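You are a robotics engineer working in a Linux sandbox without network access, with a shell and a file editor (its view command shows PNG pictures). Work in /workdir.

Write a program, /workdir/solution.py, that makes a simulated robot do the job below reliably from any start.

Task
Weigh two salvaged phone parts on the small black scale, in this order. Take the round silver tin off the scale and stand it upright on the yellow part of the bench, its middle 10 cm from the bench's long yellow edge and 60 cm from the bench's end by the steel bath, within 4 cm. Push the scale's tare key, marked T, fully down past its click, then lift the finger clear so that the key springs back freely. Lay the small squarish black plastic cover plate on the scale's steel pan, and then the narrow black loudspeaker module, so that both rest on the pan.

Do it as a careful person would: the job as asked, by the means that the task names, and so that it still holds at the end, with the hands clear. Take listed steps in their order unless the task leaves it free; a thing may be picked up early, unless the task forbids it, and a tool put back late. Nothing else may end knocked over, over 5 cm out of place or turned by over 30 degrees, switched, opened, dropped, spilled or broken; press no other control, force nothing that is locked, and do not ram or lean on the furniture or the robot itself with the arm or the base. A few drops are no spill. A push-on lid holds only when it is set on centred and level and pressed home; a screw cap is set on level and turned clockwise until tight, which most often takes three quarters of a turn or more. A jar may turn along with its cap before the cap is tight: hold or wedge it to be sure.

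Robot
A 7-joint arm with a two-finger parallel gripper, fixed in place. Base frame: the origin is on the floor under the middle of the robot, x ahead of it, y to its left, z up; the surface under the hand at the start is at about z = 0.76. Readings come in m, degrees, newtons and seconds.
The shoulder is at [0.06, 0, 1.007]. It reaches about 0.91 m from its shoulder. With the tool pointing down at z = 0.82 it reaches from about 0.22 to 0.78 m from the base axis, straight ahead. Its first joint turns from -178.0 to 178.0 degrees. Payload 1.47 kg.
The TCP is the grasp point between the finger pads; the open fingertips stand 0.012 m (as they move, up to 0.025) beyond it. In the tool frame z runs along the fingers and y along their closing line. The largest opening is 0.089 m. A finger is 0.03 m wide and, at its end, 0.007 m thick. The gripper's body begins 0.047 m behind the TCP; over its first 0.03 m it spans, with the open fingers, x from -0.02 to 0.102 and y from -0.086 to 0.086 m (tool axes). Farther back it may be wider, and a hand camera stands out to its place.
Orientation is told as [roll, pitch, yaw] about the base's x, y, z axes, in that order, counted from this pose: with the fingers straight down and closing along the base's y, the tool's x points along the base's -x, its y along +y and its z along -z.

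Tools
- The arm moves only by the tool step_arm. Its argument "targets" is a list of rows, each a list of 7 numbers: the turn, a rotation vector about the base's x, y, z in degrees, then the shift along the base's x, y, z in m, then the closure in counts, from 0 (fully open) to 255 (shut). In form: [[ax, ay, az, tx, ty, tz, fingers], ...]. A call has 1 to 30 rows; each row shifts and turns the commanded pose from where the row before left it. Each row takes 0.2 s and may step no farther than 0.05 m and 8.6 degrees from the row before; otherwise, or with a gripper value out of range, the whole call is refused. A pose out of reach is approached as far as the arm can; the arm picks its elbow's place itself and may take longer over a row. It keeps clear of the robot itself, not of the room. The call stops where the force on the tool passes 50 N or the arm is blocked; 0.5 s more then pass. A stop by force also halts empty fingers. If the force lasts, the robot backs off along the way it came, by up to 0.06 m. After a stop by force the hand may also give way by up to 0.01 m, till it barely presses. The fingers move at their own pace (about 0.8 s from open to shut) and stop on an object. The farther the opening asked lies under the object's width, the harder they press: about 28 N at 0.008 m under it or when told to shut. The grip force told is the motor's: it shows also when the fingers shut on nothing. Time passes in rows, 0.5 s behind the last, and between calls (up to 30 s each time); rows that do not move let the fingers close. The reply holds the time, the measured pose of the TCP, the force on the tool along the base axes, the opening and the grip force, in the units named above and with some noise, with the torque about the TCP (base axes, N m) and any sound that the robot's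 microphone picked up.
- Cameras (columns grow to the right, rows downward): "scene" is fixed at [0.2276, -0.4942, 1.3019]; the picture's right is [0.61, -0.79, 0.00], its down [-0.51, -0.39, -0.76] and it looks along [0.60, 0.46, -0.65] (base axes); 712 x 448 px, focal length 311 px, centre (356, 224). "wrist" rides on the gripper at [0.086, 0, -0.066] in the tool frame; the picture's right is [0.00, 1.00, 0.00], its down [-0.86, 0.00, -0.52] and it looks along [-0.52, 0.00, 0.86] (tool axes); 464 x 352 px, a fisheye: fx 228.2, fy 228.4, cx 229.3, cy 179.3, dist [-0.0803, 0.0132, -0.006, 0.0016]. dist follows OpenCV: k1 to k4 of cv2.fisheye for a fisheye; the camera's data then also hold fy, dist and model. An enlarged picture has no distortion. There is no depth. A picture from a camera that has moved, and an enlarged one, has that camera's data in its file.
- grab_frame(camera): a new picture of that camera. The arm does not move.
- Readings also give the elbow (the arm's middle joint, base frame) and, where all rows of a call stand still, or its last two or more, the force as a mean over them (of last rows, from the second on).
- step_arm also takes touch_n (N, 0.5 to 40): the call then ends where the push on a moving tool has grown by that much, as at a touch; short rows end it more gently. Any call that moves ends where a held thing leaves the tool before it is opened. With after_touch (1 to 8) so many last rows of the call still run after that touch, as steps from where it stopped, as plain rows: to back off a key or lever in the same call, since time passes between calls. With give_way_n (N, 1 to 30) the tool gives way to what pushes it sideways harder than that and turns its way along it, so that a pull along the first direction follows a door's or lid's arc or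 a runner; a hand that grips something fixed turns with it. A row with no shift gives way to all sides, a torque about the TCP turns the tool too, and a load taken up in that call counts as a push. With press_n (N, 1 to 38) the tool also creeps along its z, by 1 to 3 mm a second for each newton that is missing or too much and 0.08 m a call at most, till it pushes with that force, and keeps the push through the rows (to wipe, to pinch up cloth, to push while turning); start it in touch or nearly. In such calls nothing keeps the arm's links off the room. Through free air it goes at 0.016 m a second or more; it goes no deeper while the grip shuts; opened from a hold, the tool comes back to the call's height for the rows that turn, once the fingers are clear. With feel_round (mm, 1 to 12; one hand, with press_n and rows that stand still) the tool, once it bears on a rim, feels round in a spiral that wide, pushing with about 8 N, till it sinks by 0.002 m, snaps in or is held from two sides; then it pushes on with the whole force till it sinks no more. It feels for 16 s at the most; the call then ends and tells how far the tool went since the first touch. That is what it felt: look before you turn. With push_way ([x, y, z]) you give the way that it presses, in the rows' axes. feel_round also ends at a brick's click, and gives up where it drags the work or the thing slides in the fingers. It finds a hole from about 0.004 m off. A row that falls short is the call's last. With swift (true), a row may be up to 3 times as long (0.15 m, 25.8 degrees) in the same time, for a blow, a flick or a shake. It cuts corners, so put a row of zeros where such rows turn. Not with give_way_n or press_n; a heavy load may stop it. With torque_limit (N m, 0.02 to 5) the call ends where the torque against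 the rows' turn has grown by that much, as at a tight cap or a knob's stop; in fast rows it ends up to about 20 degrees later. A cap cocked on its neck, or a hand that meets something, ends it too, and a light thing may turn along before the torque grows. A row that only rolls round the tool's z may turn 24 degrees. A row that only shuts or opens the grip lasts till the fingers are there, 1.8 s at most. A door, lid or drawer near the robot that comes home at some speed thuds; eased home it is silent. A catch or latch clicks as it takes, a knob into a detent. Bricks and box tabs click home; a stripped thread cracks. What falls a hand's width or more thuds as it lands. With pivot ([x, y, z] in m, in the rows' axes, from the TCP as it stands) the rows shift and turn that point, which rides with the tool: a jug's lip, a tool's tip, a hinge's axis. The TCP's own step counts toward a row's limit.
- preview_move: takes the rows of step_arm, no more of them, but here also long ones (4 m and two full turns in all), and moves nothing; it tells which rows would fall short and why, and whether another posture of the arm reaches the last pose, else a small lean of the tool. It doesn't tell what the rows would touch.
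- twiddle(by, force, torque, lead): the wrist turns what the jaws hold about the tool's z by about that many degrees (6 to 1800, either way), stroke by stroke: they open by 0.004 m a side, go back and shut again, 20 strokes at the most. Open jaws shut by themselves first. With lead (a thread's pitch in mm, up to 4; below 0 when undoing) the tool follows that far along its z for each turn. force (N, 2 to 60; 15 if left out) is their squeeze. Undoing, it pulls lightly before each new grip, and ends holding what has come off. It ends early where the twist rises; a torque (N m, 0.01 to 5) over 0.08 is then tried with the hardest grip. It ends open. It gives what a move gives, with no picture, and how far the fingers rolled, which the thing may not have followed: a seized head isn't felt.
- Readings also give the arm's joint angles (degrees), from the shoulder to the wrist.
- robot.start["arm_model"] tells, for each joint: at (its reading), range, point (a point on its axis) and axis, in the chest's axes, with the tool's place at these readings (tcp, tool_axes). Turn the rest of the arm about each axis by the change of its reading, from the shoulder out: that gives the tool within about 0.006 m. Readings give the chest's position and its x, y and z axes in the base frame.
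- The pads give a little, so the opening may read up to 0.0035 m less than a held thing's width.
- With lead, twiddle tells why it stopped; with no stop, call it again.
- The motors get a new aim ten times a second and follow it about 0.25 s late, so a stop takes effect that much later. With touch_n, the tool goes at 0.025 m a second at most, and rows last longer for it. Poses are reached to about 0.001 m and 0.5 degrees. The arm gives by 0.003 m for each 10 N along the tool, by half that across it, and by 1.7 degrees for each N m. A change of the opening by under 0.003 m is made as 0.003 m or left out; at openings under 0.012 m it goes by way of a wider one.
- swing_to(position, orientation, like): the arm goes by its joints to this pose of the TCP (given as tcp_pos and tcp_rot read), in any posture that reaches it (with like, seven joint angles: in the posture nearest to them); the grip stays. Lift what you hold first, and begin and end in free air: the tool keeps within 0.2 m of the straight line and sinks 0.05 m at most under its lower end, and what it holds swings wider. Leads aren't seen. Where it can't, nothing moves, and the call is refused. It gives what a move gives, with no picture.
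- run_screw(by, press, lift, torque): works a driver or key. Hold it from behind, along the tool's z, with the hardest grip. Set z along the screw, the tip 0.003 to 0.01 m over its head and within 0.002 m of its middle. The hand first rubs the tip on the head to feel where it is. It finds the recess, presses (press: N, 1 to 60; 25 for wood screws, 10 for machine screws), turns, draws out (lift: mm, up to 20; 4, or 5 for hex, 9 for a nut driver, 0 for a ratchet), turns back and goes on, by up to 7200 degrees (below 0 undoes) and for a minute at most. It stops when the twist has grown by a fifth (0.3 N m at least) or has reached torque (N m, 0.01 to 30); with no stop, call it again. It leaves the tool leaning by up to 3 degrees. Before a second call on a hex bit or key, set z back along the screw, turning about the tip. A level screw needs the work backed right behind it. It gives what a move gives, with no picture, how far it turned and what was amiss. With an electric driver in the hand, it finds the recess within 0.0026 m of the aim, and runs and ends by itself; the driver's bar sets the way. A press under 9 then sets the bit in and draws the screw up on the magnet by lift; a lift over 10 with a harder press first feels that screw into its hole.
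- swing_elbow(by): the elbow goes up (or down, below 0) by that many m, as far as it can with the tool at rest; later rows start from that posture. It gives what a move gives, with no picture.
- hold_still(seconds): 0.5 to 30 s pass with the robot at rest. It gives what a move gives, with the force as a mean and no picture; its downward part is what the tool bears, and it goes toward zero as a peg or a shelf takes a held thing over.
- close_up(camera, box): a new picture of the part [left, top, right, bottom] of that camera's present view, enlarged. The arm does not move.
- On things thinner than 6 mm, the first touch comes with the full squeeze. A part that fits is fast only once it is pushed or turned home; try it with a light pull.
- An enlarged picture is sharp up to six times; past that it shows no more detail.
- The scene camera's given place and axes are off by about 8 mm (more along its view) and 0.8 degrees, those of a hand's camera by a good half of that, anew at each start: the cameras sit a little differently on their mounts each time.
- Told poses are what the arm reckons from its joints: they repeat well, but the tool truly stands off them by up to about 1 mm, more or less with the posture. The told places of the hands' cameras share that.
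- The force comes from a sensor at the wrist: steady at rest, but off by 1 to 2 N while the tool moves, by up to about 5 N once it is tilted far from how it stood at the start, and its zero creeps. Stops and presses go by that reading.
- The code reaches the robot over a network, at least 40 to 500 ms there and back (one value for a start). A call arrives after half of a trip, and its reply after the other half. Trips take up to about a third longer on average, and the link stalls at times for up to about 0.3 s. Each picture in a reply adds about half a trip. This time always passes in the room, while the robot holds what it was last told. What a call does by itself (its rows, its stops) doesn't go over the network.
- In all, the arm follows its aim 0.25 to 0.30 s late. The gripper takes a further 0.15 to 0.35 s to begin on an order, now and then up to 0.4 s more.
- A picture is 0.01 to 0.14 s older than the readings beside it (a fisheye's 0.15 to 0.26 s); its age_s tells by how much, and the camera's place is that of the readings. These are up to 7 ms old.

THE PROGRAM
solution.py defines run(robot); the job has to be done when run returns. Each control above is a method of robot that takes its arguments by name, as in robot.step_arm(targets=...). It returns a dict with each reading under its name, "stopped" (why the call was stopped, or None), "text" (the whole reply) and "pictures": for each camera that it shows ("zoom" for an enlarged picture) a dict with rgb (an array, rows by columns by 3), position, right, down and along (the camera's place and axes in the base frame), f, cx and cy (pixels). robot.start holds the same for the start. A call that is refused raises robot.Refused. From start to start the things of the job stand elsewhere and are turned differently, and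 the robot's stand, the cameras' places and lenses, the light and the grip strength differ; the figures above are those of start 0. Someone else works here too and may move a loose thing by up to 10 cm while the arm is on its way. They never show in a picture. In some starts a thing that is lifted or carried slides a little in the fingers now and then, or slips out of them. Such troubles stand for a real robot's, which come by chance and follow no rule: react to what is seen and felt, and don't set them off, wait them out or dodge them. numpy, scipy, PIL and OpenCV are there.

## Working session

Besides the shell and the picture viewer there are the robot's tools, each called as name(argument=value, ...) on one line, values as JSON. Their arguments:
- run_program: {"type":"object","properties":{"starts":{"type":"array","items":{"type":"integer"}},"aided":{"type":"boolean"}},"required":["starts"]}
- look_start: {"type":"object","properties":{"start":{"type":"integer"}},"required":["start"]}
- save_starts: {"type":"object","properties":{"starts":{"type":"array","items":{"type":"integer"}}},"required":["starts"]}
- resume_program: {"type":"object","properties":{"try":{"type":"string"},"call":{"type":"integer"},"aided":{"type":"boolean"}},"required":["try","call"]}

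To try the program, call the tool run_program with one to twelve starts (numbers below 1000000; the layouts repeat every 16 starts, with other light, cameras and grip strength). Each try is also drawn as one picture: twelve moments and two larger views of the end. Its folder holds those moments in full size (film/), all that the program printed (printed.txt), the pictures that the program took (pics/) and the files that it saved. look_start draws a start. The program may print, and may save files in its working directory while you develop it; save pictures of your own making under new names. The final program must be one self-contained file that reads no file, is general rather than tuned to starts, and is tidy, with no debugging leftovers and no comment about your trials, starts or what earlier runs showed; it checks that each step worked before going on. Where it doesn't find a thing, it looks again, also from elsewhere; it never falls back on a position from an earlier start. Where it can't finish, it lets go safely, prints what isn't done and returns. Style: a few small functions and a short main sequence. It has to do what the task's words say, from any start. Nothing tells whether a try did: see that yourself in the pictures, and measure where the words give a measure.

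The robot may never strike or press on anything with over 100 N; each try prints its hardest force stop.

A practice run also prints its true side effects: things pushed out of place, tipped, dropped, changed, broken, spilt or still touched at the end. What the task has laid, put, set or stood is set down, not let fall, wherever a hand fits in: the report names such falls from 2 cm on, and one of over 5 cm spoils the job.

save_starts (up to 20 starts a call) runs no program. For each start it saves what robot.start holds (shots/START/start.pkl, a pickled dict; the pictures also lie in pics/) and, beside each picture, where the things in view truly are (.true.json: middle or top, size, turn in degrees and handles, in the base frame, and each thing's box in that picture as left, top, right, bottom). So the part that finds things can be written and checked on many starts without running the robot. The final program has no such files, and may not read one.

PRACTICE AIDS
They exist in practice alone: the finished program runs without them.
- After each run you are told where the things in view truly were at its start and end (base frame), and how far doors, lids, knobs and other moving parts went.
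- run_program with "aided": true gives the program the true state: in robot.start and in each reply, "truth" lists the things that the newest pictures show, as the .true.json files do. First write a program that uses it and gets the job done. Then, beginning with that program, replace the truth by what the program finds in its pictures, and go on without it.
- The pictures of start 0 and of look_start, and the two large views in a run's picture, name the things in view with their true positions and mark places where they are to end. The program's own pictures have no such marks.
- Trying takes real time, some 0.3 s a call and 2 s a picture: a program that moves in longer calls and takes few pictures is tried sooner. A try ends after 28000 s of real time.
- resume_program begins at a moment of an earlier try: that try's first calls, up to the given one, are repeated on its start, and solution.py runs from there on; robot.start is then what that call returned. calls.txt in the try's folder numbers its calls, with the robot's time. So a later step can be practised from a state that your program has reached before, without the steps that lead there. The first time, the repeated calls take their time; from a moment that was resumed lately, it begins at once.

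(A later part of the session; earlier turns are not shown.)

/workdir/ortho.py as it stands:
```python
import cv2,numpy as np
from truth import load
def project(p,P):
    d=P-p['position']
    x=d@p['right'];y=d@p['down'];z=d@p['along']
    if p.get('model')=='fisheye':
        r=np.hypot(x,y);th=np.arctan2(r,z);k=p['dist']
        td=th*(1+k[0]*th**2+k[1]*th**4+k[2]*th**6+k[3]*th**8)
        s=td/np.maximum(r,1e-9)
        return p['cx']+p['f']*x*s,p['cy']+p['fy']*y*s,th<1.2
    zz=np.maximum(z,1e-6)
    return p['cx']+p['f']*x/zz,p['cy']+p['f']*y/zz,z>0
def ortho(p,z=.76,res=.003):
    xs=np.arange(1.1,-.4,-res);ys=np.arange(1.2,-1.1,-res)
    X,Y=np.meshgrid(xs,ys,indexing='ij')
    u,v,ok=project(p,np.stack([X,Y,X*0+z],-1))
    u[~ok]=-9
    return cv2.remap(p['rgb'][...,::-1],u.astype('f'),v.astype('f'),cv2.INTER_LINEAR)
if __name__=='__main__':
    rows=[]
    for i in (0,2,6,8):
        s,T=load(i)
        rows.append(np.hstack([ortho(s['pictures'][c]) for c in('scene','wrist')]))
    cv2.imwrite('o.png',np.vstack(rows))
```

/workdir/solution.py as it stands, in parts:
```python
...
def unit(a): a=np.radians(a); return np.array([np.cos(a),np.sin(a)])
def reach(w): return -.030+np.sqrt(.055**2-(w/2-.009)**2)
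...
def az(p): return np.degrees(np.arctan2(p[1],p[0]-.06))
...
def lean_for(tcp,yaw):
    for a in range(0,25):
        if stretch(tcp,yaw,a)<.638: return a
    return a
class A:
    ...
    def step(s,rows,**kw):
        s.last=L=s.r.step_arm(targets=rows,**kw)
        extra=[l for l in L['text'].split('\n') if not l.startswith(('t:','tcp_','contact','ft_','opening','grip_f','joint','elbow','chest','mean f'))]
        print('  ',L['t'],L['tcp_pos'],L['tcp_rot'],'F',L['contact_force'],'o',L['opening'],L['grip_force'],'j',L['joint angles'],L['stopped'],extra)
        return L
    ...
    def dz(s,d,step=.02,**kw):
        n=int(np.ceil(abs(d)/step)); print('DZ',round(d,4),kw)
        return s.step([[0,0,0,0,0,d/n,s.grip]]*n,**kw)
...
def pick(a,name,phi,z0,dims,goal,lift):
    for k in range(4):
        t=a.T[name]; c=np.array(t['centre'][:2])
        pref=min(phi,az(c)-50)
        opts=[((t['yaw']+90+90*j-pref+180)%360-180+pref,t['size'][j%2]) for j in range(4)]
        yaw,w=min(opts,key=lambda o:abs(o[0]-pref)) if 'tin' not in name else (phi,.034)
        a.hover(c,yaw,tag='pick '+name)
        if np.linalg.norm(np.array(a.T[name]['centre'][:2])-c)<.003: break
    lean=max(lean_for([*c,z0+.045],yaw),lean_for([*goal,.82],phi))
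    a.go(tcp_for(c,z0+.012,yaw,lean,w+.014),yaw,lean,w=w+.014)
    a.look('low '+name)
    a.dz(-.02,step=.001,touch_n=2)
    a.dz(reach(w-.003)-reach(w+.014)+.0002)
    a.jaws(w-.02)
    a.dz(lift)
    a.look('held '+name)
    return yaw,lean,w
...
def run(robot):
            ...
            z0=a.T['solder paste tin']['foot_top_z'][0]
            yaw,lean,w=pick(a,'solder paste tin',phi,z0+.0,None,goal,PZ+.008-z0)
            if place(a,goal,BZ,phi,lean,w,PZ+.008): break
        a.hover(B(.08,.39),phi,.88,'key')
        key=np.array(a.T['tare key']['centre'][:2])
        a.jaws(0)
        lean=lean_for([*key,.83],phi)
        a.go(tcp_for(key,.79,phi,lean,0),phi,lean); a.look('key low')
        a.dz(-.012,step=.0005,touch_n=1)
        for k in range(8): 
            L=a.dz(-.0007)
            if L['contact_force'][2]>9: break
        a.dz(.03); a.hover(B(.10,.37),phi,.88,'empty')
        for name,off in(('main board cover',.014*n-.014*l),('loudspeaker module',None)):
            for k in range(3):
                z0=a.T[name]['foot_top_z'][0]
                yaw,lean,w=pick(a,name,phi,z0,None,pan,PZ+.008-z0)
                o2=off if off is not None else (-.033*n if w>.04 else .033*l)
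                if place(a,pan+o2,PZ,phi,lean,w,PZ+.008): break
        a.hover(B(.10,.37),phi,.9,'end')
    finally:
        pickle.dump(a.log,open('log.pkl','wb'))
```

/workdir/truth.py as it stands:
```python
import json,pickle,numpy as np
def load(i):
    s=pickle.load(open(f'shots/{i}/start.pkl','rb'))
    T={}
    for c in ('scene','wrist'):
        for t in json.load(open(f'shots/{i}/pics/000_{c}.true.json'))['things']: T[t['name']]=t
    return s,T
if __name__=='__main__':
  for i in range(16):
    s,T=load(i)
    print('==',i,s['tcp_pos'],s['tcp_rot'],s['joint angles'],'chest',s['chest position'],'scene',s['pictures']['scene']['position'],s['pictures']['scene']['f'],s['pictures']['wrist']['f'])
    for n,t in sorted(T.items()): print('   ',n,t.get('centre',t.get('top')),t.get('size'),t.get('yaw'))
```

run_program(starts=[0,10], aided=true)

```text
start 0: the program ran to its end; ended at 148 s after 105 calls; force stops 0; side effects: main board cover was let fall 3 cm into its place; picture: runs/004_start0/film.png
truly, at the start (base frame, m): solder paste tin middle [0.484, 0.48, 0.789], turned 90.0 degrees; yellow bench top top [0.51, -0.3, 0.76], turned 90.0 degrees; tare key middle [0.421, 0.448, 0.781], slid to -0.0 (shut 0.0, open 0.002); main board cover middle [0.485, 0.111, 0.761], turned -134.0 degrees; scale pan top [0.484, 0.48, 0.782], turned 90.0 degrees; loudspeaker module middle [0.437, 0.383, 0.762], turned 89.0 degrees; red phone middle [0.57, 0.33, 0.764], turned 94.0 degrees; parts scale middle [0.47, 0.48, 0.771], turned -90.0 degrees; bath start key middle [0.421, 0.658, 0.792], slid to -0.0 (shut 0.0, open 0.002)
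truly, at the end (base frame, m): solder paste tin middle [0.471, 0.25, 0.767], turned 90.0 degrees; yellow bench top top [0.51, -0.3, 0.76], turned 90.0 degrees; tare key middle [0.421, 0.448, 0.781], slid to -0.0 (shut 0.0, open 0.002); main board cover middle [0.517, 0.127, 0.761], turned -158.0 degrees; scale pan top [0.484, 0.48, 0.782], turned 90.0 degrees; loudspeaker module middle [0.483, 0.513, 0.784], turned 95.0 degrees; parts scale middle [0.47, 0.48, 0.771], turned -90.0 degrees; bath start key middle [0.421, 0.658, 0.792], slid to -0.0 (shut 0.0, open 0.002); red phone middle [0.57, 0.33, 0.764], turned 94.0 degrees; ultrasonic bath middle [0.48, 0.71, 0.818], turned -90.0 degrees; ultrasonic bath cord middle [0.62, 0.72, 0.772]; ultrasonic bath plug middle [0.688, 0.72, 0.845], turned -90.0 degrees; heat pad cord middle [0.852, 0.353, 0.771]; battery charger cord middle [0.873, 0.498, 0.77]
truly, parts that move: tare key slides from 0 (shut) to 2 (open) mm: -0 at the start, -0 to 1.5 on the way, -0 at the end; bath start key slides from 0 (shut) to 2 (open) mm: -0 at the start, -0 to -0 on the way, -0 at the end
4.9, 15.0, 111.5, -9.0, 44.8, -127.3] None []
LOOK held loudspeaker module [('solder pa', [0.471, 0.25, 0.767], 90.0, 0), ('main boar', [0.517, 0.127, 0.761], -158.0, 0), ('loudspeak', [0.437, 0.383, 0.792], 94.0, 0), ('parts sca', [0.47, 0.48, 0.771], -90.0, 0), ('red phone', [0.57, 0.33, 0.764], 94.0, 0)]
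GO [0.484  0.513  0.8149] 0.0 0 None
   137.8 [0.4847, 0.5129, 0.8156] [0.1, 0.3, -0.5] F [0.3, 0.3, 0.2] o 0.0216 28.0 j [40.7, 49.2, 14.8, 70.9, -12.3, 61.5, -123.0] None []
LOOK over [('solder pa', [0.471, 0.25, 0.767], 90.0, 0), ('main boar', [0.517, 0.127, 0.761], -158.0, 0), ('loudspeak', [0.483, 0.513, 0.792], 94.0, 0), ('parts sca', [0.47, 0.48, 0.771], -90.0, 0), ('red phone', [0.57, 0.33, 0.764], 94.0, 0)]
GO [0.484  0.513  0.8129] 0.0 0 None
   139.2 [0.4837, 0.5129, 0.8119] [-0.2, 0.1, 0.0] F [0.2, 0.2, -0.3] o 0.0216 27.9 j [41.0, 49.5, 14.6, 70.9, -12.7, 61.3, -123.1] None []
DZ -0.012 {'touch_n': 2}
   141.4 [0.4836, 0.5135, 0.8071] [-0.2, 0.1, 0.0] F [0.0, 0.0, 0.3] o 0.0216 27.8 j [41.1, 50.0, 14.6, 70.9, -12.9, 60.9, -123.0] stopped in row 7: the force on the tool changed by as much as was asked; the commanded pose now lies on the row's line, as far along as the tool got ["stopped in row 7: the force on the tool changed by as much as was asked; the commanded pose now lies on the row's line, as far along as the tool got"]
JAWS 0.032
   142.9 [0.4832, 0.5128, 0.8071] [-0.2, 0.1, 0.0] F [0.0, -0.1, 0.1] o 0.0324 0.0 j [41.0, 49.8, 14.6, 71.3, -12.9, 60.7, -123.0] None []
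DZ 0.02 {}
   143.9 [0.4831, 0.5127, 0.8263] [-0.3, 0.1, 0.0] F [0.0, -0.1, -0.3] o 0.0324 0.0 j [40.9, 48.4, 15.0, 70.5, -12.6, 63.0, -123.2] None []
GO [0.484 0.513 0.87 ] 0.0 0 0.0887
   145.6 [0.4843, 0.513, 0.8711] [0.4, 0.0, 0.2] F [-0.1, 0.1, 0.0] o 0.0887 0.1 j [40.4, 45.5, 16.0, 68.2, -12.0, 67.6, -124.0] None []
LOOK placed [('solder pa', [0.471, 0.25, 0.767], 90.0, 0), ('main boar', [0.517, 0.127, 0.761], -158.0, 0), ('loudspeak', [0.483, 0.513, 0.784], 95.0, 0), ('parts sca', [0.47, 0.48, 0.771], -90.0, 0), ('red phone', [0.57, 0.33, 0.764], 94.0, 0)]
GO [0.47 0.48 0.9 ] 0.0 0 0.0887
   147.4 [0.4702, 0.4803, 0.8998] [-0.1, -0.2, 0.2] F [-0.1, 0.0, 0.2] o 0.0887 0.0 j [37.5, 36.1, 16.9, 79.0, -11.1, 66.3, -124.4] None []
LOOK end [('solder pa', [0.471, 0.25, 0.767], 90.0, 0), ('main boar', [0.517, 0.127, 0.761], -158.0, 0), ('loudspeak', [0.483, 0.513, 0.784], 95.0, 0), ('parts sca', [0.47, 0.48, 0.771], -90.0, 0), ('red phone', [0.57, 0.33, 0.764], 94.0, 0)]

start 10: the program ran to its end; ended at 156 s after 105 calls; force stops 0; side effects: none; picture: runs/004_start10/film.png
truly, at the start (base frame, m): solder paste tin middle [0.109, 0.717, 0.789], turned 135.0 degrees; yellow bench top top [0.679, 0.184, 0.76], turned 135.0 degrees; tare key middle [0.087, 0.65, 0.781], slid to -0.0 (shut 0.0, open 0.002); main board cover middle [0.444, 0.317, 0.761], turned 94.0 degrees; scale pan top [0.109, 0.717, 0.782], turned 135.0 degrees; loudspeaker module middle [0.309, 0.412, 0.762], turned 107.0 degrees; red phone middle [0.276, 0.672, 0.764], turned 139.0 degrees
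truly, at the end (base frame, m): solder paste tin middle [0.262, 0.545, 0.767], turned 135.0 degrees; yellow bench top top [0.679, 0.184, 0.76], turned 135.0 degrees; tare key middle [0.087, 0.65, 0.781], slid to -0.0 (shut 0.0, open 0.002); main board cover middle [0.449, 0.333, 0.761], turned 90.0 degrees; scale pan top [0.109, 0.717, 0.782], turned 135.0 degrees; loudspeaker module middle [0.088, 0.732, 0.784], turned 139.0 degrees; parts scale middle [0.099, 0.707, 0.771], turned -45.0 degrees; bath start key middle [-0.061, 0.798, 0.792], slid to -0.0 (shut 0.0, open 0.002); red phone middle [0.276, 0.672, 0.764], turned 139.0 degrees; ultrasonic bath middle [-0.057, 0.877, 0.818], turned -45.0 degrees; ultrasonic bath cord middle [0.036, 0.983, 0.772]; ultrasonic bath plug middle [0.084, 1.031, 0.845], turned -45.0 degrees
truly, parts that move: tare key slides from 0 (shut) to 2 (open) mm: -0 at the start, -0 to 1.5 on the way, -0 at the end; bath start key slides from 0 (shut) to 2 (open) mm: -0 at the start, -0 to -0 on the way, -0 at the end
099, 0.707, 0.771], -45.0, 0)]
GO [0.0847 0.7394 0.8157] 45.0 3 None
   146.1 [0.089, 0.7313, 0.8163] [-0.2, -3.1, 44.6] F [-0.1, 0.1, 0.3] o 0.0216 26.8 j [86.0, 75.0, 11.8, 23.6, -13.9, 79.8, -133.5] None ['out of reach, approached as far as the arm can: row 20 (row 20: the arm is stretched; short by 0.01 m and 1.0 degrees)']
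LOOK over [('solder pa', [0.262, 0.545, 0.767], 135.0, 0), ('main boar', [0.449, 0.333, 0.761], 90.0, 0), ('loudspeak', [0.089, 0.732, 0.791], 139.0, 2), ('parts sca', [0.099, 0.707, 0.771], -45.0, 0), ('red phone', [0.276, 0.672, 0.764], 139.0, 0)]
GO [0.0847 0.7394 0.8137] 45.0 3 None
   147.5 [0.0881, 0.7321, 0.8161] [0.0, -3.3, 44.6] F [0.0, 0.3, 0.1] o 0.0216 27.2 j [86.4, 75.9, 11.5, 22.0, -13.7, 80.3, -133.6] None ['out of reach, approached as far as the arm can: row 1 (row 1: the arm is stretched; short by 0.008 m and 0.0 degrees)']
DZ -0.012 {'touch_n': 2}
   149.9 [0.0883, 0.7316, 0.8099] [-0.1, -3.2, 44.6] F [-0.2, 0.1, 0.8] o 0.0216 26.9 j [85.9, 73.6, 10.8, 27.3, -12.9, 77.5, -133.2] stopped in row 8: the force on the tool changed by as much as was asked; the commanded pose now lies on the row's line, as far along as the tool got ["stopped in row 8: the force on the tool changed by as much as was asked; the commanded pose now lies on the row's line, as far along as the tool got"]
JAWS 0.032
   151.2 [0.0883, 0.7316, 0.8098] [-0.1, -3.2, 44.6] F [-0.1, 0.3, 0.4] o 0.0323 0.0 j [85.9, 73.6, 10.8, 27.3, -12.9, 77.5, -133.2] None []
DZ 0.02 {}
   152.3 [0.0879, 0.7305, 0.8295] [0.0, -3.3, 44.6] F [-0.4, 0.5, 0.0] o 0.0323 0.1 j [87.1, 76.7, 9.8, 18.1, -11.8, 83.1, -134.3] None []
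GO [0.0857 0.7403 0.87  ] 45.0 12 0.0887
   153.9 [0.0865, 0.7414, 0.8705] [-0.1, -12.0, 45.0] F [-0.2, 0.2, 0.0] o 0.0883 0.0 j [89.0, 59.7, 3.6, 44.3, -12.6, 68.0, -130.6] None []
LOOK placed [('solder pa', [0.262, 0.545, 0.767], 135.0, 0), ('main boar', [0.449, 0.333, 0.761], 90.0, 0), ('loudspeak', [0.088, 0.732, 0.784], 139.0, 0), ('parts sca', [0.099, 0.707, 0.771], -45.0, 0), ('red phone', [0.276, 0.672, 0.764], 139.0, 0)]
GO [0.0991 0.7071 0.9   ] 45.0 3 0.0887
   155.4 [0.0989, 0.7079, 0.9001] [0.4, -2.9, 44.9] F [0.3, 0.3, 0.4] o 0.0883 0.1 j [84.4, 56.0, 7.3, 44.4, -8.0, 77.6, -135.0] None []
LOOK end [('solder pa', [0.262, 0.545, 0.767], 135.0, 0), ('main boar', [0.449, 0.333, 0.761], 90.0, 0), ('loudspeak', [0.088, 0.732, 0.784], 139.0, 0), ('parts sca', [0.099, 0.707, 0.771], -45.0, 0), ('red phone', [0.276, 0.672, 0.764], 139.0, 0)]
```

```bash
cd /workdir; cat > short.py <<'E'
import sys,re
t=open(sys.argv[1]).read()
t=re.sub(r' j \[[^\]]*\]','',t)
t=t.replace('the force on the tool changed by as much as was asked; the commanded pose now lies on the row\'s line, as far along as the tool got','TOUCH')
t=re.sub(r", \('parts sca.*",'',t)
print('\n'.join(l[:260] for l in t.split('\n')))
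E
python short.py runs/004_start0/printed.txt | sed -n 14,150p
```

```text
   14.7 [0.4693, 0.4804, 0.8804] [-0.1, 0.1, 0.1] F [0.1, 0.0, 0.1] o 0.0887 0.0 None []
LOOK scale [('solder pa', [0.484, 0.48, 0.789], 90.0, 0), ('main boar', [0.485, 0.111, 0.761], -134.0, 0), ('loudspeak', [0.437, 0.383, 0.762], 89.0, 0)
GO [0.484 0.48  0.87 ] 0.0 0 0.0887
   16.3 [0.4842, 0.4802, 0.8689] [-0.1, -0.1, 0.1] F [0.2, 0.1, -0.2] o 0.0887 0.0 None []
LOOK pick solder paste tin [('solder pa', [0.484, 0.48, 0.789], 90.0, 0), ('main boar', [0.485, 0.111, 0.761], -134.0, 0), ('loudspeak', [0.437, 0.383, 0.762], 89.0, 0)
GO [0.484  0.48   0.8169] 0.0 0 0.048
   18.7 [0.4841, 0.4805, 0.8178] [-0.2, 0.0, -0.4] F [0.0, 0.0, 0.1] o 0.0475 0.0 None []
LOOK low solder paste tin [('solder pa', [0.484, 0.48, 0.789], 90.0, 0), ('main boar', [0.485, 0.111, 0.761], -134.0, 0), ('loudspeak', [0.437, 0.383, 0.762], 89.0, 0)
DZ -0.02 {'touch_n': 2}
   23.2 [0.4842, 0.4809, 0.805] [-0.1, 0.0, -0.4] F [-0.1, -0.5, 0.6] o 0.0475 0.1 stopped in row 16: TOUCH ["stopped in row 16: TOUCH"]
DZ 0.0019 {}
   24.1 [0.484, 0.4807, 0.8069] [-0.1, 0.0, -0.4] F [0.3, 0.0, 0.0] o 0.0475 0.0 None []
JAWS 0.014000000000000002
   25.8 [0.484, 0.4806, 0.8069] [-0.2, -0.1, -0.4] F [0.3, 0.0, 0.2] o 0.034 28.1 None []
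DZ 0.008 {}
   26.8 [0.4838, 0.4802, 0.8152] [-0.1, 0.0, -0.4] F [0.1, 0.0, -0.3] o 0.034 28.6 None []
LOOK held solder paste tin [('solder pa', [0.484, 0.48, 0.797], 90.0, 0), ('main boar', [0.485, 0.111, 0.761], -134.0, 0), ('loudspeak', [0.437, 0.383, 0.762], 89.0, 0)
GO [0.47   0.25   0.8144] 0.0 0 None
   30.4 [0.4693, 0.2497, 0.8137] [0.3, 0.0, 0.2] F [0.1, 0.3, -0.5] o 0.034 28.5 None []
LOOK over [('solder pa', [0.469, 0.25, 0.795], 91.0, 1), ('main boar', [0.485, 0.111, 0.761], -134.0, 0), ('loudspeak', [0.437, 0.383, 0.762], 89.0, 0), ('red phone', [0.57, 0.33, 0.764], 94.0, 0)
GO [0.47   0.25   0.7904] 0.0 0 None
   31.8 [0.4703, 0.2508, 0.7903] [-0.2, 0.0, -0.3] F [-0.2, 0.1, -0.4] o 0.034 27.8 None []
DZ -0.012 {'touch_n': 2}
   34.0 [0.4708, 0.2505, 0.7851] [-0.2, 0.0, -0.3] F [0.1, -0.2, 0.1] o 0.034 27.8 stopped in row 7: TOUCH ["stopped in row 7: TOUCH"]
JAWS 0.042
   35.4 [0.4708, 0.2505, 0.7852] [-0.2, 0.0, -0.3] F [0.2, 0.0, 0.0] o 0.0419 0.1 None []
DZ 0.02 {}
   36.4 [0.4697, 0.2497, 0.8042] [-0.2, 0.0, -0.3] F [0.0, 0.1, -0.1] o 0.0419 0.1 None []
GO [0.47 0.25 0.87] 0.0 0 0.0887
   38.4 [0.4707, 0.2502, 0.871] [0.1, -0.1, 0.1] F [0.2, -0.2, -0.1] o 0.0884 0.0 None []
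LOOK placed [('solder pa', [0.471, 0.25, 0.767], 90.0, 0), ('main boar', [0.485, 0.111, 0.761], -134.0, 0), ('loudspeak', [0.437, 0.383, 0.762], 89.0, 0), ('red phone', [0.57, 0.33, 0.764], 94.0, 0)
GO [0.45 0.46 0.88] 0.0 0 0.0887
   41.3 [0.4503, 0.4602, 0.8797] [-0.1, 0.0, 0.1] F [0.4, 0.0, 0.0] o 0.0884 0.1 None []
LOOK key [('solder pa', [0.471, 0.25, 0.767], 90.0, 0), ('main boar', [0.485, 0.111, 0.761], -134.0, 0), ('loudspeak', [0.437, 0.383, 0.762], 89.0, 0)
JAWS 0
   43.9 [0.4499, 0.46, 0.8795] [0.0, 0.0, 0.1] F [0.1, 0.0, -0.1] o 0.0 23.1 None []
GO [0.421  0.448  0.8143] 0.0 0 None
   45.4 [0.4205, 0.448, 0.8143] [0.0, 0.0, 0.1] F [0.2, -0.1, -0.3] o 0.0 22.5 None []
LOOK key low [('solder pa', [0.471, 0.25, 0.767], 90.0, 0), ('main boar', [0.485, 0.111, 0.761], -134.0, 0), ('loudspeak', [0.437, 0.383, 0.762], 89.0, 0)
DZ -0.012 {'touch_n': 1}
   50.4 [0.4209, 0.4482, 0.8068] [0.0, 0.0, 0.1] F [0.0, 0.0, 0.8] o 0.0 21.8 stopped in row 19: TOUCH ['heard: click', "stopped in row 19: TOUCH"]
DZ -0.0007 {}
   51.4 [0.4209, 0.448, 0.8062] [0.0, 0.0, 0.1] F [0.1, -0.1, 1.1] o 0.0 22.2 None ['heard: click']
DZ -0.0007 {}
   52.4 [0.4209, 0.448, 0.8057] [0.0, 0.0, 0.1] F [0.0, -0.2, 1.5] o 0.0 21.6 None []
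DZ -0.0007 {}
   53.4 [0.4209, 0.4481, 0.8055] [0.0, 0.0, 0.1] F [-0.1, -0.3, 2.0] o 0.0 21.5 None []
DZ -0.0007 {}
   54.4 [0.4209, 0.4481, 0.8055] [0.0, 0.0, 0.1] F [-0.6, -1.1, 4.2] o 0.0 22.3 None []
DZ -0.0007 {}
   55.4 [0.4209, 0.4482, 0.8055] [0.0, 0.0, 0.1] F [-0.7, -1.0, 4.2] o 0.0 21.9 None []
DZ -0.0007 {}
   56.4 [0.4209, 0.4482, 0.8054] [0.0, 0.0, 0.1] F [-1.2, -1.8, 6.0] o 0.0 21.9 None []
DZ -0.0007 {}
   57.4 [0.421, 0.4483, 0.8054] [0.1, 0.0, 0.1] F [-1.7, -2.6, 7.5] o 0.0 22.3 None []
DZ -0.0007 {}
   58.4 [0.421, 0.4484, 0.8054] [0.1, 0.0, 0.1] F [-1.7, -2.4, 7.6] o 0.0 21.6 None []
DZ 0.03 {}
   59.8 [0.4209, 0.4476, 0.8312] [0.1, 0.0, 0.1] F [0.2, -0.1, 0.0] o 0.0 22.7 None []
GO [0.47 0.48 0.88] 0.0 0 0.0887
   61.5 [0.4701, 0.4805, 0.8798] [-0.1, 0.4, 0.1] F [0.1, 0.0, 0.0] o 0.0887 0.1 None []
LOOK empty [('solder pa', [0.471, 0.25, 0.767], 90.0, 0), ('main boar', [0.485, 0.111, 0.761], -134.0, 0), ('loudspeak', [0.437, 0.383, 0.762], 89.0, 0)
GO [0.485 0.111 0.87 ] -44.0 0 0.0887
   65.3 [0.4837, 0.1109, 0.8689] [-0.1, 0.0, -43.9] F [0.7, 0.0, 0.0] o 0.0887 0.1 None []
LOOK pick main board cover [('solder pa', [0.471, 0.25, 0.767], 90.0, 0), ('main boar', [0.485, 0.111, 0.761], -134.0, 0), ('loudspeak', [0.437, 0.383, 0.762], 89.0, 0), ('red phone', [0.57, 0.33, 0.764], 94.0, 0)
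GO [0.485  0.111  0.7893] -44.0 0 0.074
   67.2 [0.486, 0.1112, 0.7895] [-0.1, -0.1, -43.9] F [0.1, 0.0, 0.0] o 0.074 0.1 None []
LOOK low main board cover [('solder pa', [0.471, 0.25, 0.767], 90.0, 0), ('main boar', [0.485, 0.111, 0.761], -134.0, 0), ('loudspeak', [0.437, 0.383, 0.762], 89.0, 0), ('red phone', [0.57, 0.33, 0.764], 94.0, 0)
DZ -0.02 {'touch_n': 2}
   71.3 [0.486, 0.1111, 0.7775] [0.0, -0.2, -43.9] F [0.2, 0.0, 0.4] o 0.074 0.4 stopped in row 14: TOUCH ["stopped in row 14: TOUCH"]
DZ 0.0043 {}
   72.3 [0.4859, 0.1112, 0.7816] [0.0, -0.2, -43.9] F [0.1, 0.1, 0.2] o 0.074 0.0 None []
JAWS 0.039999999999999994
   74.0 [0.4862, 0.1112, 0.7823] [0.0, -0.2, -44.4] F [0.2, 0.0, 1.8] o 0.0563 27.5 None []
DZ 0.03 {}
   75.2 [0.4854, 0.1114, 0.8116] [0.0, -0.2, -44.4] F [0.3, -0.1, 0.1] o 0.0464 5.7 None []
LOOK held main board cover [('solder pa', [0.471, 0.25, 0.767], 90.0, 0), ('main boar', [0.502, 0.119, 0.762], -151.0, 2), ('loudspeak', [0.437, 0.383, 0.762], 89.0, 0), ('red phone', [0.57, 0.33, 0.764], 94.0, 0)
GO [0.498  0.466  0.8108] 0.0 0 None
   76.3 [0.4863, 0.1163, 0.8118] [0.0, -0.2, -43.4] F [0.2, -0.1, 0.2] o 0.04 0.1 stopped in row 1: the held thing left the tool; the commanded pose is now the measured one ['stopped in row 1: the held thing left the tool; the commanded pose is now the measure
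LOOK over [('solder pa', [0.471, 0.25, 0.767], 90.0, 0), ('main boar', [0.502, 0.118, 0.761], -151.0, 0), ('loudspeak', [0.437, 0.383, 0.762], 89.0, 0), ('red phone', [0.57, 0.33, 0.764], 94.0, 0)
JAWS 0.0887
   78.4 [0.4862, 0.1161, 0.8117] [0.0, -0.2, -43.4] F [0.0, 0.0, 0.1] o 0.0887 0.0 None []
DZ 0.06 {}
   79.9 [0.4862, 0.1161, 0.8719] [0.0, -0.2, -43.4] F [-0.2, 0.0, 0.1] o 0.0887 0.2 None []
LOOK lost [('solder pa', [0.471, 0.25, 0.767], 90.0, 0), ('main boar', [0.502, 0.118, 0.761], -151.0, 0), ('loudspeak', [0.437, 0.383, 0.762], 89.0, 0), ('red phone', [0.57, 0.33, 0.764], 94.0, 0)
GO [0.502 0.118 0.87 ] -61.0 0 0.0887
   81.7 [0.5024, 0.1183, 0.8703] [-0.1, -0.1, -61.0] F [0.1, 0.0, 0.1] o 0.0887 0.0 None []
LOOK pick main board cover [('solder pa', [0.471, 0.25, 0.767], 90.0, 0), ('main boar', [0.502, 0.118, 0.761], -151.0, 0), ('loudspeak', [0.437, 0.383, 0.762], 89.0, 0), ('red phone', [0.57, 0.33, 0.764], 94.0, 0)
GO [0.502  0.118  0.7893] -61.0 0 0.074
   83.5 [0.5019, 0.1176, 0.7886] [-0.1, 0.0, -60.9] F [-0.2, 0.1, -0.1] o 0.074 0.0 None []
LOOK low main board cover [('solder pa', [0.471, 0.25, 0.767], 90.0, 0), ('main boar', [0.502, 0.118, 0.761], -151.0, 0), ('loudspeak', [0.437, 0.383, 0.762], 89.0, 0), ('red phone', [0.57, 0.33, 0.764], 94.0, 0)
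DZ -0.02 {'touch_n': 2}
   87.5 [0.5025, 0.1179, 0.7775] [0.0, 0.0, -60.9] F [0.1, 0.0, 0.3] o 0.074 0.5 stopped in row 14: TOUCH ["stopped in row 14: TOUCH"]
DZ 0.0043 {}
   88.5 [0.502, 0.1175, 0.7818] [0.0, 0.0, -60.9] F [-0.1, 0.1, 0.1] o 0.074 0.0 None []
JAWS 0.039999999999999994
   90.8 [0.5041, 0.1184, 0.7865] [0.4, -0.1, -60.9] F [-0.4, -0.5, 9.1] o 0.0409 0.6 None []
DZ 0.03 {}
   92.1 [0.5019, 0.1179, 0.8116] [0.1, -0.1, -60.9] F [0.0, 0.0, 0.0] o 0.0403 0.0 None []
LOOK held main board cover [('solder pa', [0.471, 0.25, 0.767], 90.0, 0), ('main boar', [0.507, 0.124, 0.761], -156.0, 0), ('loudspeak', [0.437, 0.383, 0.762], 89.0, 0), ('red phone', [0.57, 0.33, 0.764], 94.0, 0)
GO [0.498  0.466  0.8108] 0.0 0 None
   96.9 [0.4984, 0.4654, 0.8118] [-0.3, 0.3, -0.4] F [0.2, 0.1, 0.2] o 0.0403 0.1 None []
LOOK over [('solder pa', [0.471, 0.25, 0.767], 90.0, 0), ('main boar', [0.507, 0.124, 0.761], -156.0, 0), ('loudspeak', [0.437, 0.383, 0.762], 89.0, 0)
JAWS 0.0887
   99.1 [0.498, 0.465, 0.8114] [-0.3, 0.3, -0.4] F [-0.1, 0.0, 0.1] o 0.0887 0.0 None []
DZ 0.06 {}
   100.5 [0.4984, 0.4654, 0.8719] [-0.2, 0.3, -0.4] F [0.2, -0.1, 0.1] o 0.0887 0.1 None []
LOOK lost [('solder pa', [0.471, 0.25, 0.767], 90.0, 0), ('main boar', [0.507, 0.124, 0.761], -156.0, 0), ('loudspeak', [0.437, 0.383, 0.762], 89.0, 0)
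GO [0.507 0.124 0.87 ] -66.0 0 0.0887
   104.1 [0.5064, 0.1235, 0.8692] [-0.1, 0.1, -66.0] F [-0.3, 0.0, 0.3] o 0.0887 0.0 None []
LOOK pick main board cover [('solder pa', [0.471, 0.25, 0.767], 90.0, 0), ('main boar', [0.507, 0.124, 0.761], -156.0, 0), ('loudspeak', [0.437, 0.383, 0.762], 89.0, 0), ('red phone', [0.57, 0.33, 0.764], 94.0, 0)
GO [0.507  0.124  0.7893] -66.0 0 0.074
   105.9 [0.5077, 0.125, 0.7891] [0.1, -0.3, -66.0] F [-0.1, 0.4, -0.1] o 0.074 0.1 None []
LOOK low main board cover [('solder pa', [0.471, 0.25, 0.767], 90.0, 0), ('main boar', [0.507, 0.124, 0.761], -156.0, 0), ('loudspeak', [0.437, 0.383, 0.762], 89.0, 0), ('red phone', [0.57, 0.33, 0.764], 94.0, 0)
DZ -0.02 {'touch_n': 2}
   110.0 [0.5076, 0.1247, 0.7775] [0.1, -0.3, -65.9] F [-0.2, 0.0, 0.7] o 0.074 0.3 stopped in row 14: TOUCH ["stopped in row 14: TOUCH"]
DZ 0.0043 {}
   111.0 [0.5075, 0.1248, 0.7819] [0.2, -0.3, -66.0] F [0.0, 0.1, 0.0] o 0.074 0.1 None []
JAWS 0.039999999999999994
   113.4 [0.5094, 0.1255, 0.7864] [0.6, -0.2, -65.9] F [-1.0, -0.5, 8.7] o 0.0403 0.9 None []
DZ 0.03 {}
   114.6 [0.5071, 0.1251, 0.812] [0.3, -0.2, -65.9] F [0.0, 0.0, -0.1] o 0.04 0.0 None []
LOOK held main board cover [('solder pa', [0.471, 0.25, 0.767], 90.0, 0), ('main boar', [0.517, 0.127, 0.761], -158.0, 0), ('loudspeak', [0.437, 0.383, 0.762], 89.0, 0), ('red phone', [0.57, 0.33, 0.764], 94.0, 0)
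GO [0.498  0.466  0.8108] 0.0 0 None
   119.4 [0.4985, 0.4654, 0.8096] [-0.1, 0.0, 0.0] F [0.3, -0.2, -0.1] o 0.04 0.0 None []
LOOK over [('solder pa', [0.471, 0.25, 0.767], 90.0, 0), ('main boar', [0.517, 0.127, 0.761], -158.0, 0), ('loudspeak', [0.437, 0.383, 0.762], 89.0, 0)
JAWS 0.0887
   121.4 [0.4982, 0.4653, 0.8096] [0.0, 0.0, -0.1] F [0.1, 0.0, 0.0] o 0.0884 0.2 None []
DZ 0.06 {}
   122.8 [0.4978, 0.4642, 0.8696] [0.0, 0.0, -0.1] F [0.1, 0.0, -0.2] o 0.0884 0.1 None []
LOOK lost [('solder pa', [0.471, 0.25, 0.767], 90.0, 0), ('main boar', [0.517, 0.127, 0.761], -158.0, 0), ('loudspeak', [0.437, 0.383, 0.762], 89.0, 0)
GO [0.437 0.383 0.87 ] -1.0 0 0.0887
   125.0 [0.4373, 0.3835, 0.8703] [0.0, -0.2, -0.6] F [0.0, 0.2, 0.0] o 0.0884 0.2 None []
LOOK pick loudspeaker module [('solder pa', [0.471, 0.25, 0.767], 90.0, 0), ('main boar', [0.517, 0.127, 0.761], -158.0, 0), ('loudspeak', [0.437, 0.383, 0.762], 89.0, 0)
GO [0.437  0.383  0.7961] -1.0 0 0.038
   127.3 [0.4369, 0.3837, 0.7962] [-0.1, 0.0, -1.0] F [0.0, 0.1, -0.1] o 0.038 0.1 None []
LOOK low loudspeaker module [('solder pa', [0.471, 0.25, 0.767], 90.0, 0), ('main boar', [0.517, 0.127, 0.761], -158.0, 0), ('loudspeak', [0.437, 0.383, 0.762], 89.0, 0)
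```

```bash
cd /workdir; python short.py runs/004_start10/printed.txt | grep -A12 "LOOK low main" | cut -c1-200; cat > v.py <<'E'
import cv2,numpy as np,pickle,json
from ortho import project
def top(p,c,yaw,z,half,res):
    a=np.radians(yaw);n=np.array([np.cos(a),np.sin(a),0]);l=np.array([-n[1],n[0],0])
    g=np.arange(half,-half,-res)
    P=np.array([c[0],c[1],z])+g[:,None,None]*n+g[None,:,None]*l
    u,v,ok=project(p,P);u[~ok]=-9
    return cv2.remap(p['rgb'][...,::-1],u.astype('f'),v.astype('f'),cv2.INTER_CUBIC)
def pic(path):
    p={k:(np.array(v) if isinstance(v,list) else v) for k,v in json.load(open(path+'.json')).items()}
    p['rgb']=cv2.imread(path+'.png')[...,::-1]; return p
E
python - <<'E'
from v import *
a=top(pic('runs/003_start0/pics/010_zoom'),(.485,.111),-134,.763,.05,.0002)
b=top(pic('runs/003_start0/pics/008_zoom'),(.437,.383),89,.764,.05,.0002)
for im in(a,b):
    for k in range(0,500,50):
        cv2.line(im,(k,0),(k,499),(255,0,0),1);cv2.line(im,(0,k),(499,k),(255,0,0),1)
L=pickle.load(open('runs/004_start0/log.pkl','rb'))
ims=[l['pic']['rgb'][...,::-1] for l in L if 'cover' in l['tag']][:6]
cv2.imwrite('o.png',np.vstack([np.hstack([a,b,np.zeros((500,392,3),'uint8')]),np.hstack(ims[:3]),np.hstack(ims[3:6])]))
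E
```

```text
LOOK low main board cover [('solder pa', [0.262, 0.545, 0.767], 135.0, 0), ('main boar', [0.444, 0.317, 0.761], 94.0, 0), ('loudspeak', [0.309, 0.412, 0.762], 107.0, 0), ('red phone', [0.276, 0.672, 0
DZ -0.02 {'touch_n': 2}
   66.8 [0.4431, 0.3165, 0.7789] [0.0, -3.2, 3.8] F [0.0, -0.1, 0.0] o 0.0739 0.1 stopped in row 13: TOUCH ["stopped in row 13: TOUCH"]
DZ 0.0043 {}
   67.7 [0.4433, 0.3164, 0.7831] [0.1, -3.2, 3.8] F [-0.1, -0.1, 0.0] o 0.0739 0.0 None []
JAWS 0.039999999999999994
   69.2 [0.4448, 0.3167, 0.7879] [0.1, -3.3, 3.8] F [-0.8, -1.9, 8.1] o 0.0403 1.6 None []
DZ 0.03 {}
   70.4 [0.4435, 0.3164, 0.8128] [0.0, -3.2, 3.8] F [-0.3, 0.1, 0.0] o 0.04 0.0 None []
LOOK held main board cover [('solder pa', [0.262, 0.545, 0.767], 135.0, 0), ('main boar', [0.446, 0.323, 0.761], 93.0, 0), ('loudspeak', [0.309, 0.412, 0.762], 107.0, 0), ('red phone', [0.276, 0.672, 
GO [0.128  0.7162 0.8116] 45.0 3 None
   76.6 [0.1297, 0.7172, 0.8129] [0.0, -2.8, 44.9] F [-0.2, 0.3, 0.4] o 0.04 0.0 None []
LOOK over [('solder pa', [0.262, 0.545, 0.767], 135.0, 0), ('main boar', [0.446, 0.323, 0.761], 93.0, 0), ('loudspeak', [0.309, 0.412, 0.762], 107.0, 0)
--
LOOK low main board cover [('solder pa', [0.262, 0.545, 0.767], 135.0, 0), ('main boar', [0.446, 0.323, 0.761], 93.0, 0), ('loudspeak', [0.309, 0.412, 0.762], 107.0, 0), ('red phone', [0.276, 0.672, 0
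DZ -0.02 {'touch_n': 2}
   90.2 [0.4447, 0.3236, 0.779] [-0.1, -2.8, 3.0] F [-0.2, -0.2, 0.6] o 0.0739 0.0 stopped in row 13: TOUCH ["stopped in row 13: TOUCH"]
DZ 0.0043 {}
   91.1 [0.4451, 0.3227, 0.7831] [-0.2, -2.9, 3.0] F [-0.1, 0.2, 0.2] o 0.0739 0.2 None []
JAWS 0.039999999999999994
   93.8 [0.4465, 0.3244, 0.7884] [0.3, -3.0, 3.1] F [-0.5, -0.2, 1.3] o 0.04 0.1 stopped in row 1: the held thing left the tool; the commanded pose is now the measured one ['stopped in row 1: the held
DZ 0.03 {}
   94.9 [0.4465, 0.3243, 0.8178] [0.3, -3.1, 3.1] F [-0.3, -0.2, -0.3] o 0.04 0.0 None []
LOOK held main board cover [('solder pa', [0.262, 0.545, 0.767], 135.0, 0), ('main boar', [0.447, 0.325, 0.761], 92.0, 0), ('loudspeak', [0.309, 0.412, 0.762], 107.0, 0), ('red phone', [0.276, 0.672, 
GO [0.128  0.7162 0.8116] 45.0 3 None
   101.2 [0.1293, 0.7176, 0.8131] [-0.1, -3.3, 44.9] F [0.0, 0.3, 0.3] o 0.04 0.0 None []
LOOK over [('solder pa', [0.262, 0.545, 0.767], 135.0, 0), ('main boar', [0.447, 0.325, 0.761], 92.0, 0), ('loudspeak', [0.309, 0.412, 0.762], 107.0, 0)
--
LOOK low main board cover [('solder pa', [0.262, 0.545, 0.767], 135.0, 0), ('main boar', [0.447, 0.325, 0.761], 92.0, 0), ('loudspeak', [0.309, 0.412, 0.762], 107.0, 0), ('red phone', [0.276, 0.672, 0
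DZ -0.02 {'touch_n': 2}
   114.7 [0.4461, 0.3257, 0.7787] [0.1, -2.7, 2.0] F [-0.4, 0.2, 0.5] o 0.0749 0.9 stopped in row 14: TOUCH ["stopped in row 14: TOUCH"]
DZ 0.0043 {}
   115.6 [0.4459, 0.3252, 0.7829] [0.1, -2.7, 2.0] F [-0.4, 0.2, -0.1] o 0.0744 0.1 None []
JAWS 0.039999999999999994
   117.1 [0.4474, 0.3257, 0.788] [0.1, -2.8, 2.0] F [-0.5, -1.4, 8.5] o 0.04 1.3 None []
DZ 0.03 {}
   118.2 [0.4464, 0.3248, 0.8131] [0.1, -2.7, 2.0] F [-0.2, 0.2, 0.1] o 0.0397 0.1 None []
LOOK held main board cover [('solder pa', [0.262, 0.545, 0.767], 135.0, 0), ('main boar', [0.449, 0.333, 0.761], 90.0, 0), ('loudspeak', [0.309, 0.412, 0.762], 107.0, 0), ('red phone', [0.276, 0.672, 
GO [0.128  0.7162 0.8116] 45.0 3 None
   124.5 [0.1295, 0.7177, 0.8104] [-0.2, -3.3, 44.8] F [0.1, 0.4, 0.6] o 0.0397 0.1 None []
LOOK over [('solder pa', [0.262, 0.545, 0.767], 135.0, 0), ('main boar', [0.449, 0.333, 0.761], 90.0, 0), ('loudspeak', [0.309, 0.412, 0.762], 107.0, 0)
```

View /workdir/o.png

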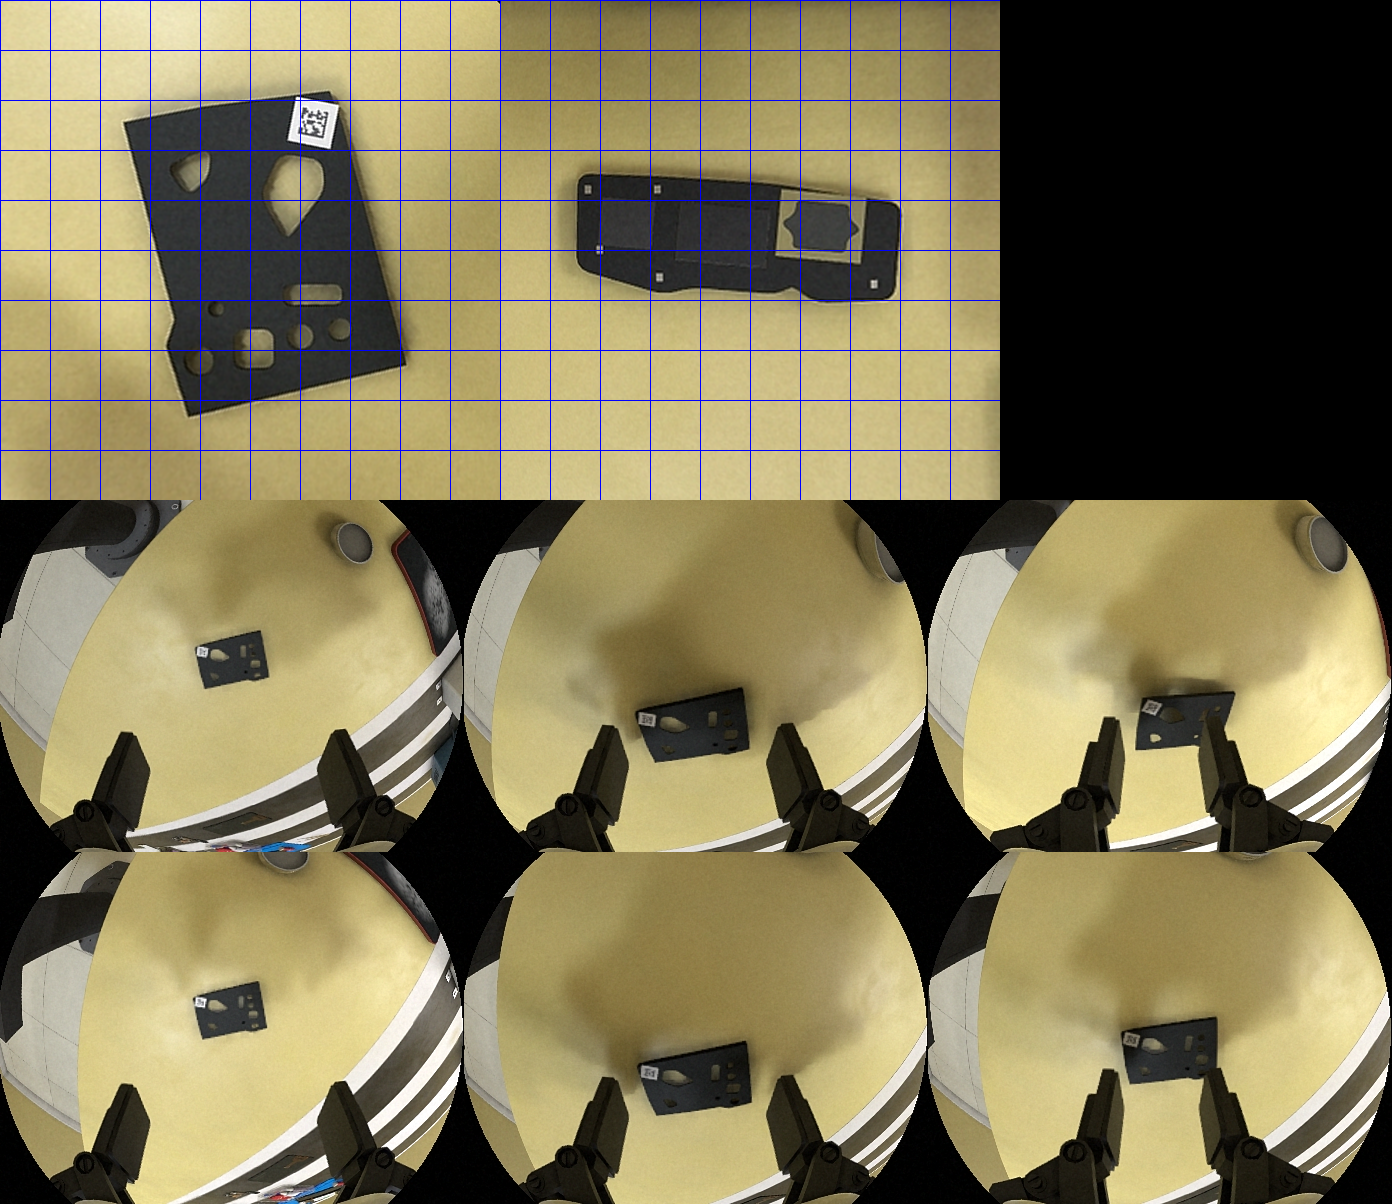

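```bash
cd /workdir; python - <<'E'
s=open('solution.py').read()
s=s.replace("""        opts=[((t['yaw']+90+90*j-pref+180)%360-180+pref,t['size'][j%2]) for j in range(4)]
        yaw,w=min(opts,key=lambda o:abs(o[0]-pref)) if""","""        ty=t['yaw']+(13.5 if 'cover' in name else -4); sz=(.057,.043) if 'cover' in name else (.021,.061)
        opts=[((ty+90+90*j-pref+180)%360-180+pref,sz[j%2]) for j in range(4)]
        yaw,w=min(opts,key=lambda o:abs(o[0]-pref)+(20 if o[1]>.05 else 0)) if""")
s=s.replace("w+.014","w+.012").replace("a.dz(reach(w-.003)-reach(w+.012)+.0002)","a.dz((reach(w)-reach(w+.012))*.7+.0001)")
s=s.replace("""        a.dz(-.012,step=.0005,touch_n=1)
        for k in range(8): 
            L=a.dz(-.0007)
            if L['contact_force'][2]>9: break
""","""        L=a.step([[0,0,0,0,0,-.0008,255]]*22+[[0,0,0,0,0,.006,255]]*2,touch_n=5,after_touch=2); print({k:v for k,v in L.items() if k not in('text','truth')})
""")
s=s.replace("('main board cover',.014*n-.014*l)","('main board cover',.012*n-.014*l)").replace("-.033*n if w>.04 else .033*l","-.031*n if w>.04 else .031*l-.008*n")
s=s.replace("lean_for([*goal,.82],phi))","lean_for([*goal+.015*unit(az(goal)),.82],phi))")
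open('solution.py','w').write(s)
E
python - <<'E'
import pickle,cv2,numpy as np
L=pickle.load(open('/workdir/runs/004_start10/log.pkl','rb'))
print([l['tag'] for l in L])
ims=[l['pic']['rgb'][...,::-1] for l in L]
ims=ims[:13]+ims[-3:]
cv2.imwrite('/workdir/o.png',np.vstack([np.hstack(ims[r*4:r*4+4]) for r in range(4)]))
E
```

```text
['survey', 'survey', 'calib', 'calib', 'scale', 'pick solder paste tin', 'low solder paste tin', 'held solder paste tin', 'over', 'placed', 'key', 'key low', 'empty', 'pick main board cover', 'low main board cover', 'held main board cover', 'over', 'lost', 'pick main board cover', 'low main board cover', 'held main board cover', 'over', 'lost', 'pick main board cover', 'low main board cover', 'held main board cover', 'over', 'lost', 'pick loudspeaker module', 'low loudspeaker module', 'held loudspeaker module', 'over', 'placed', 'end']
```

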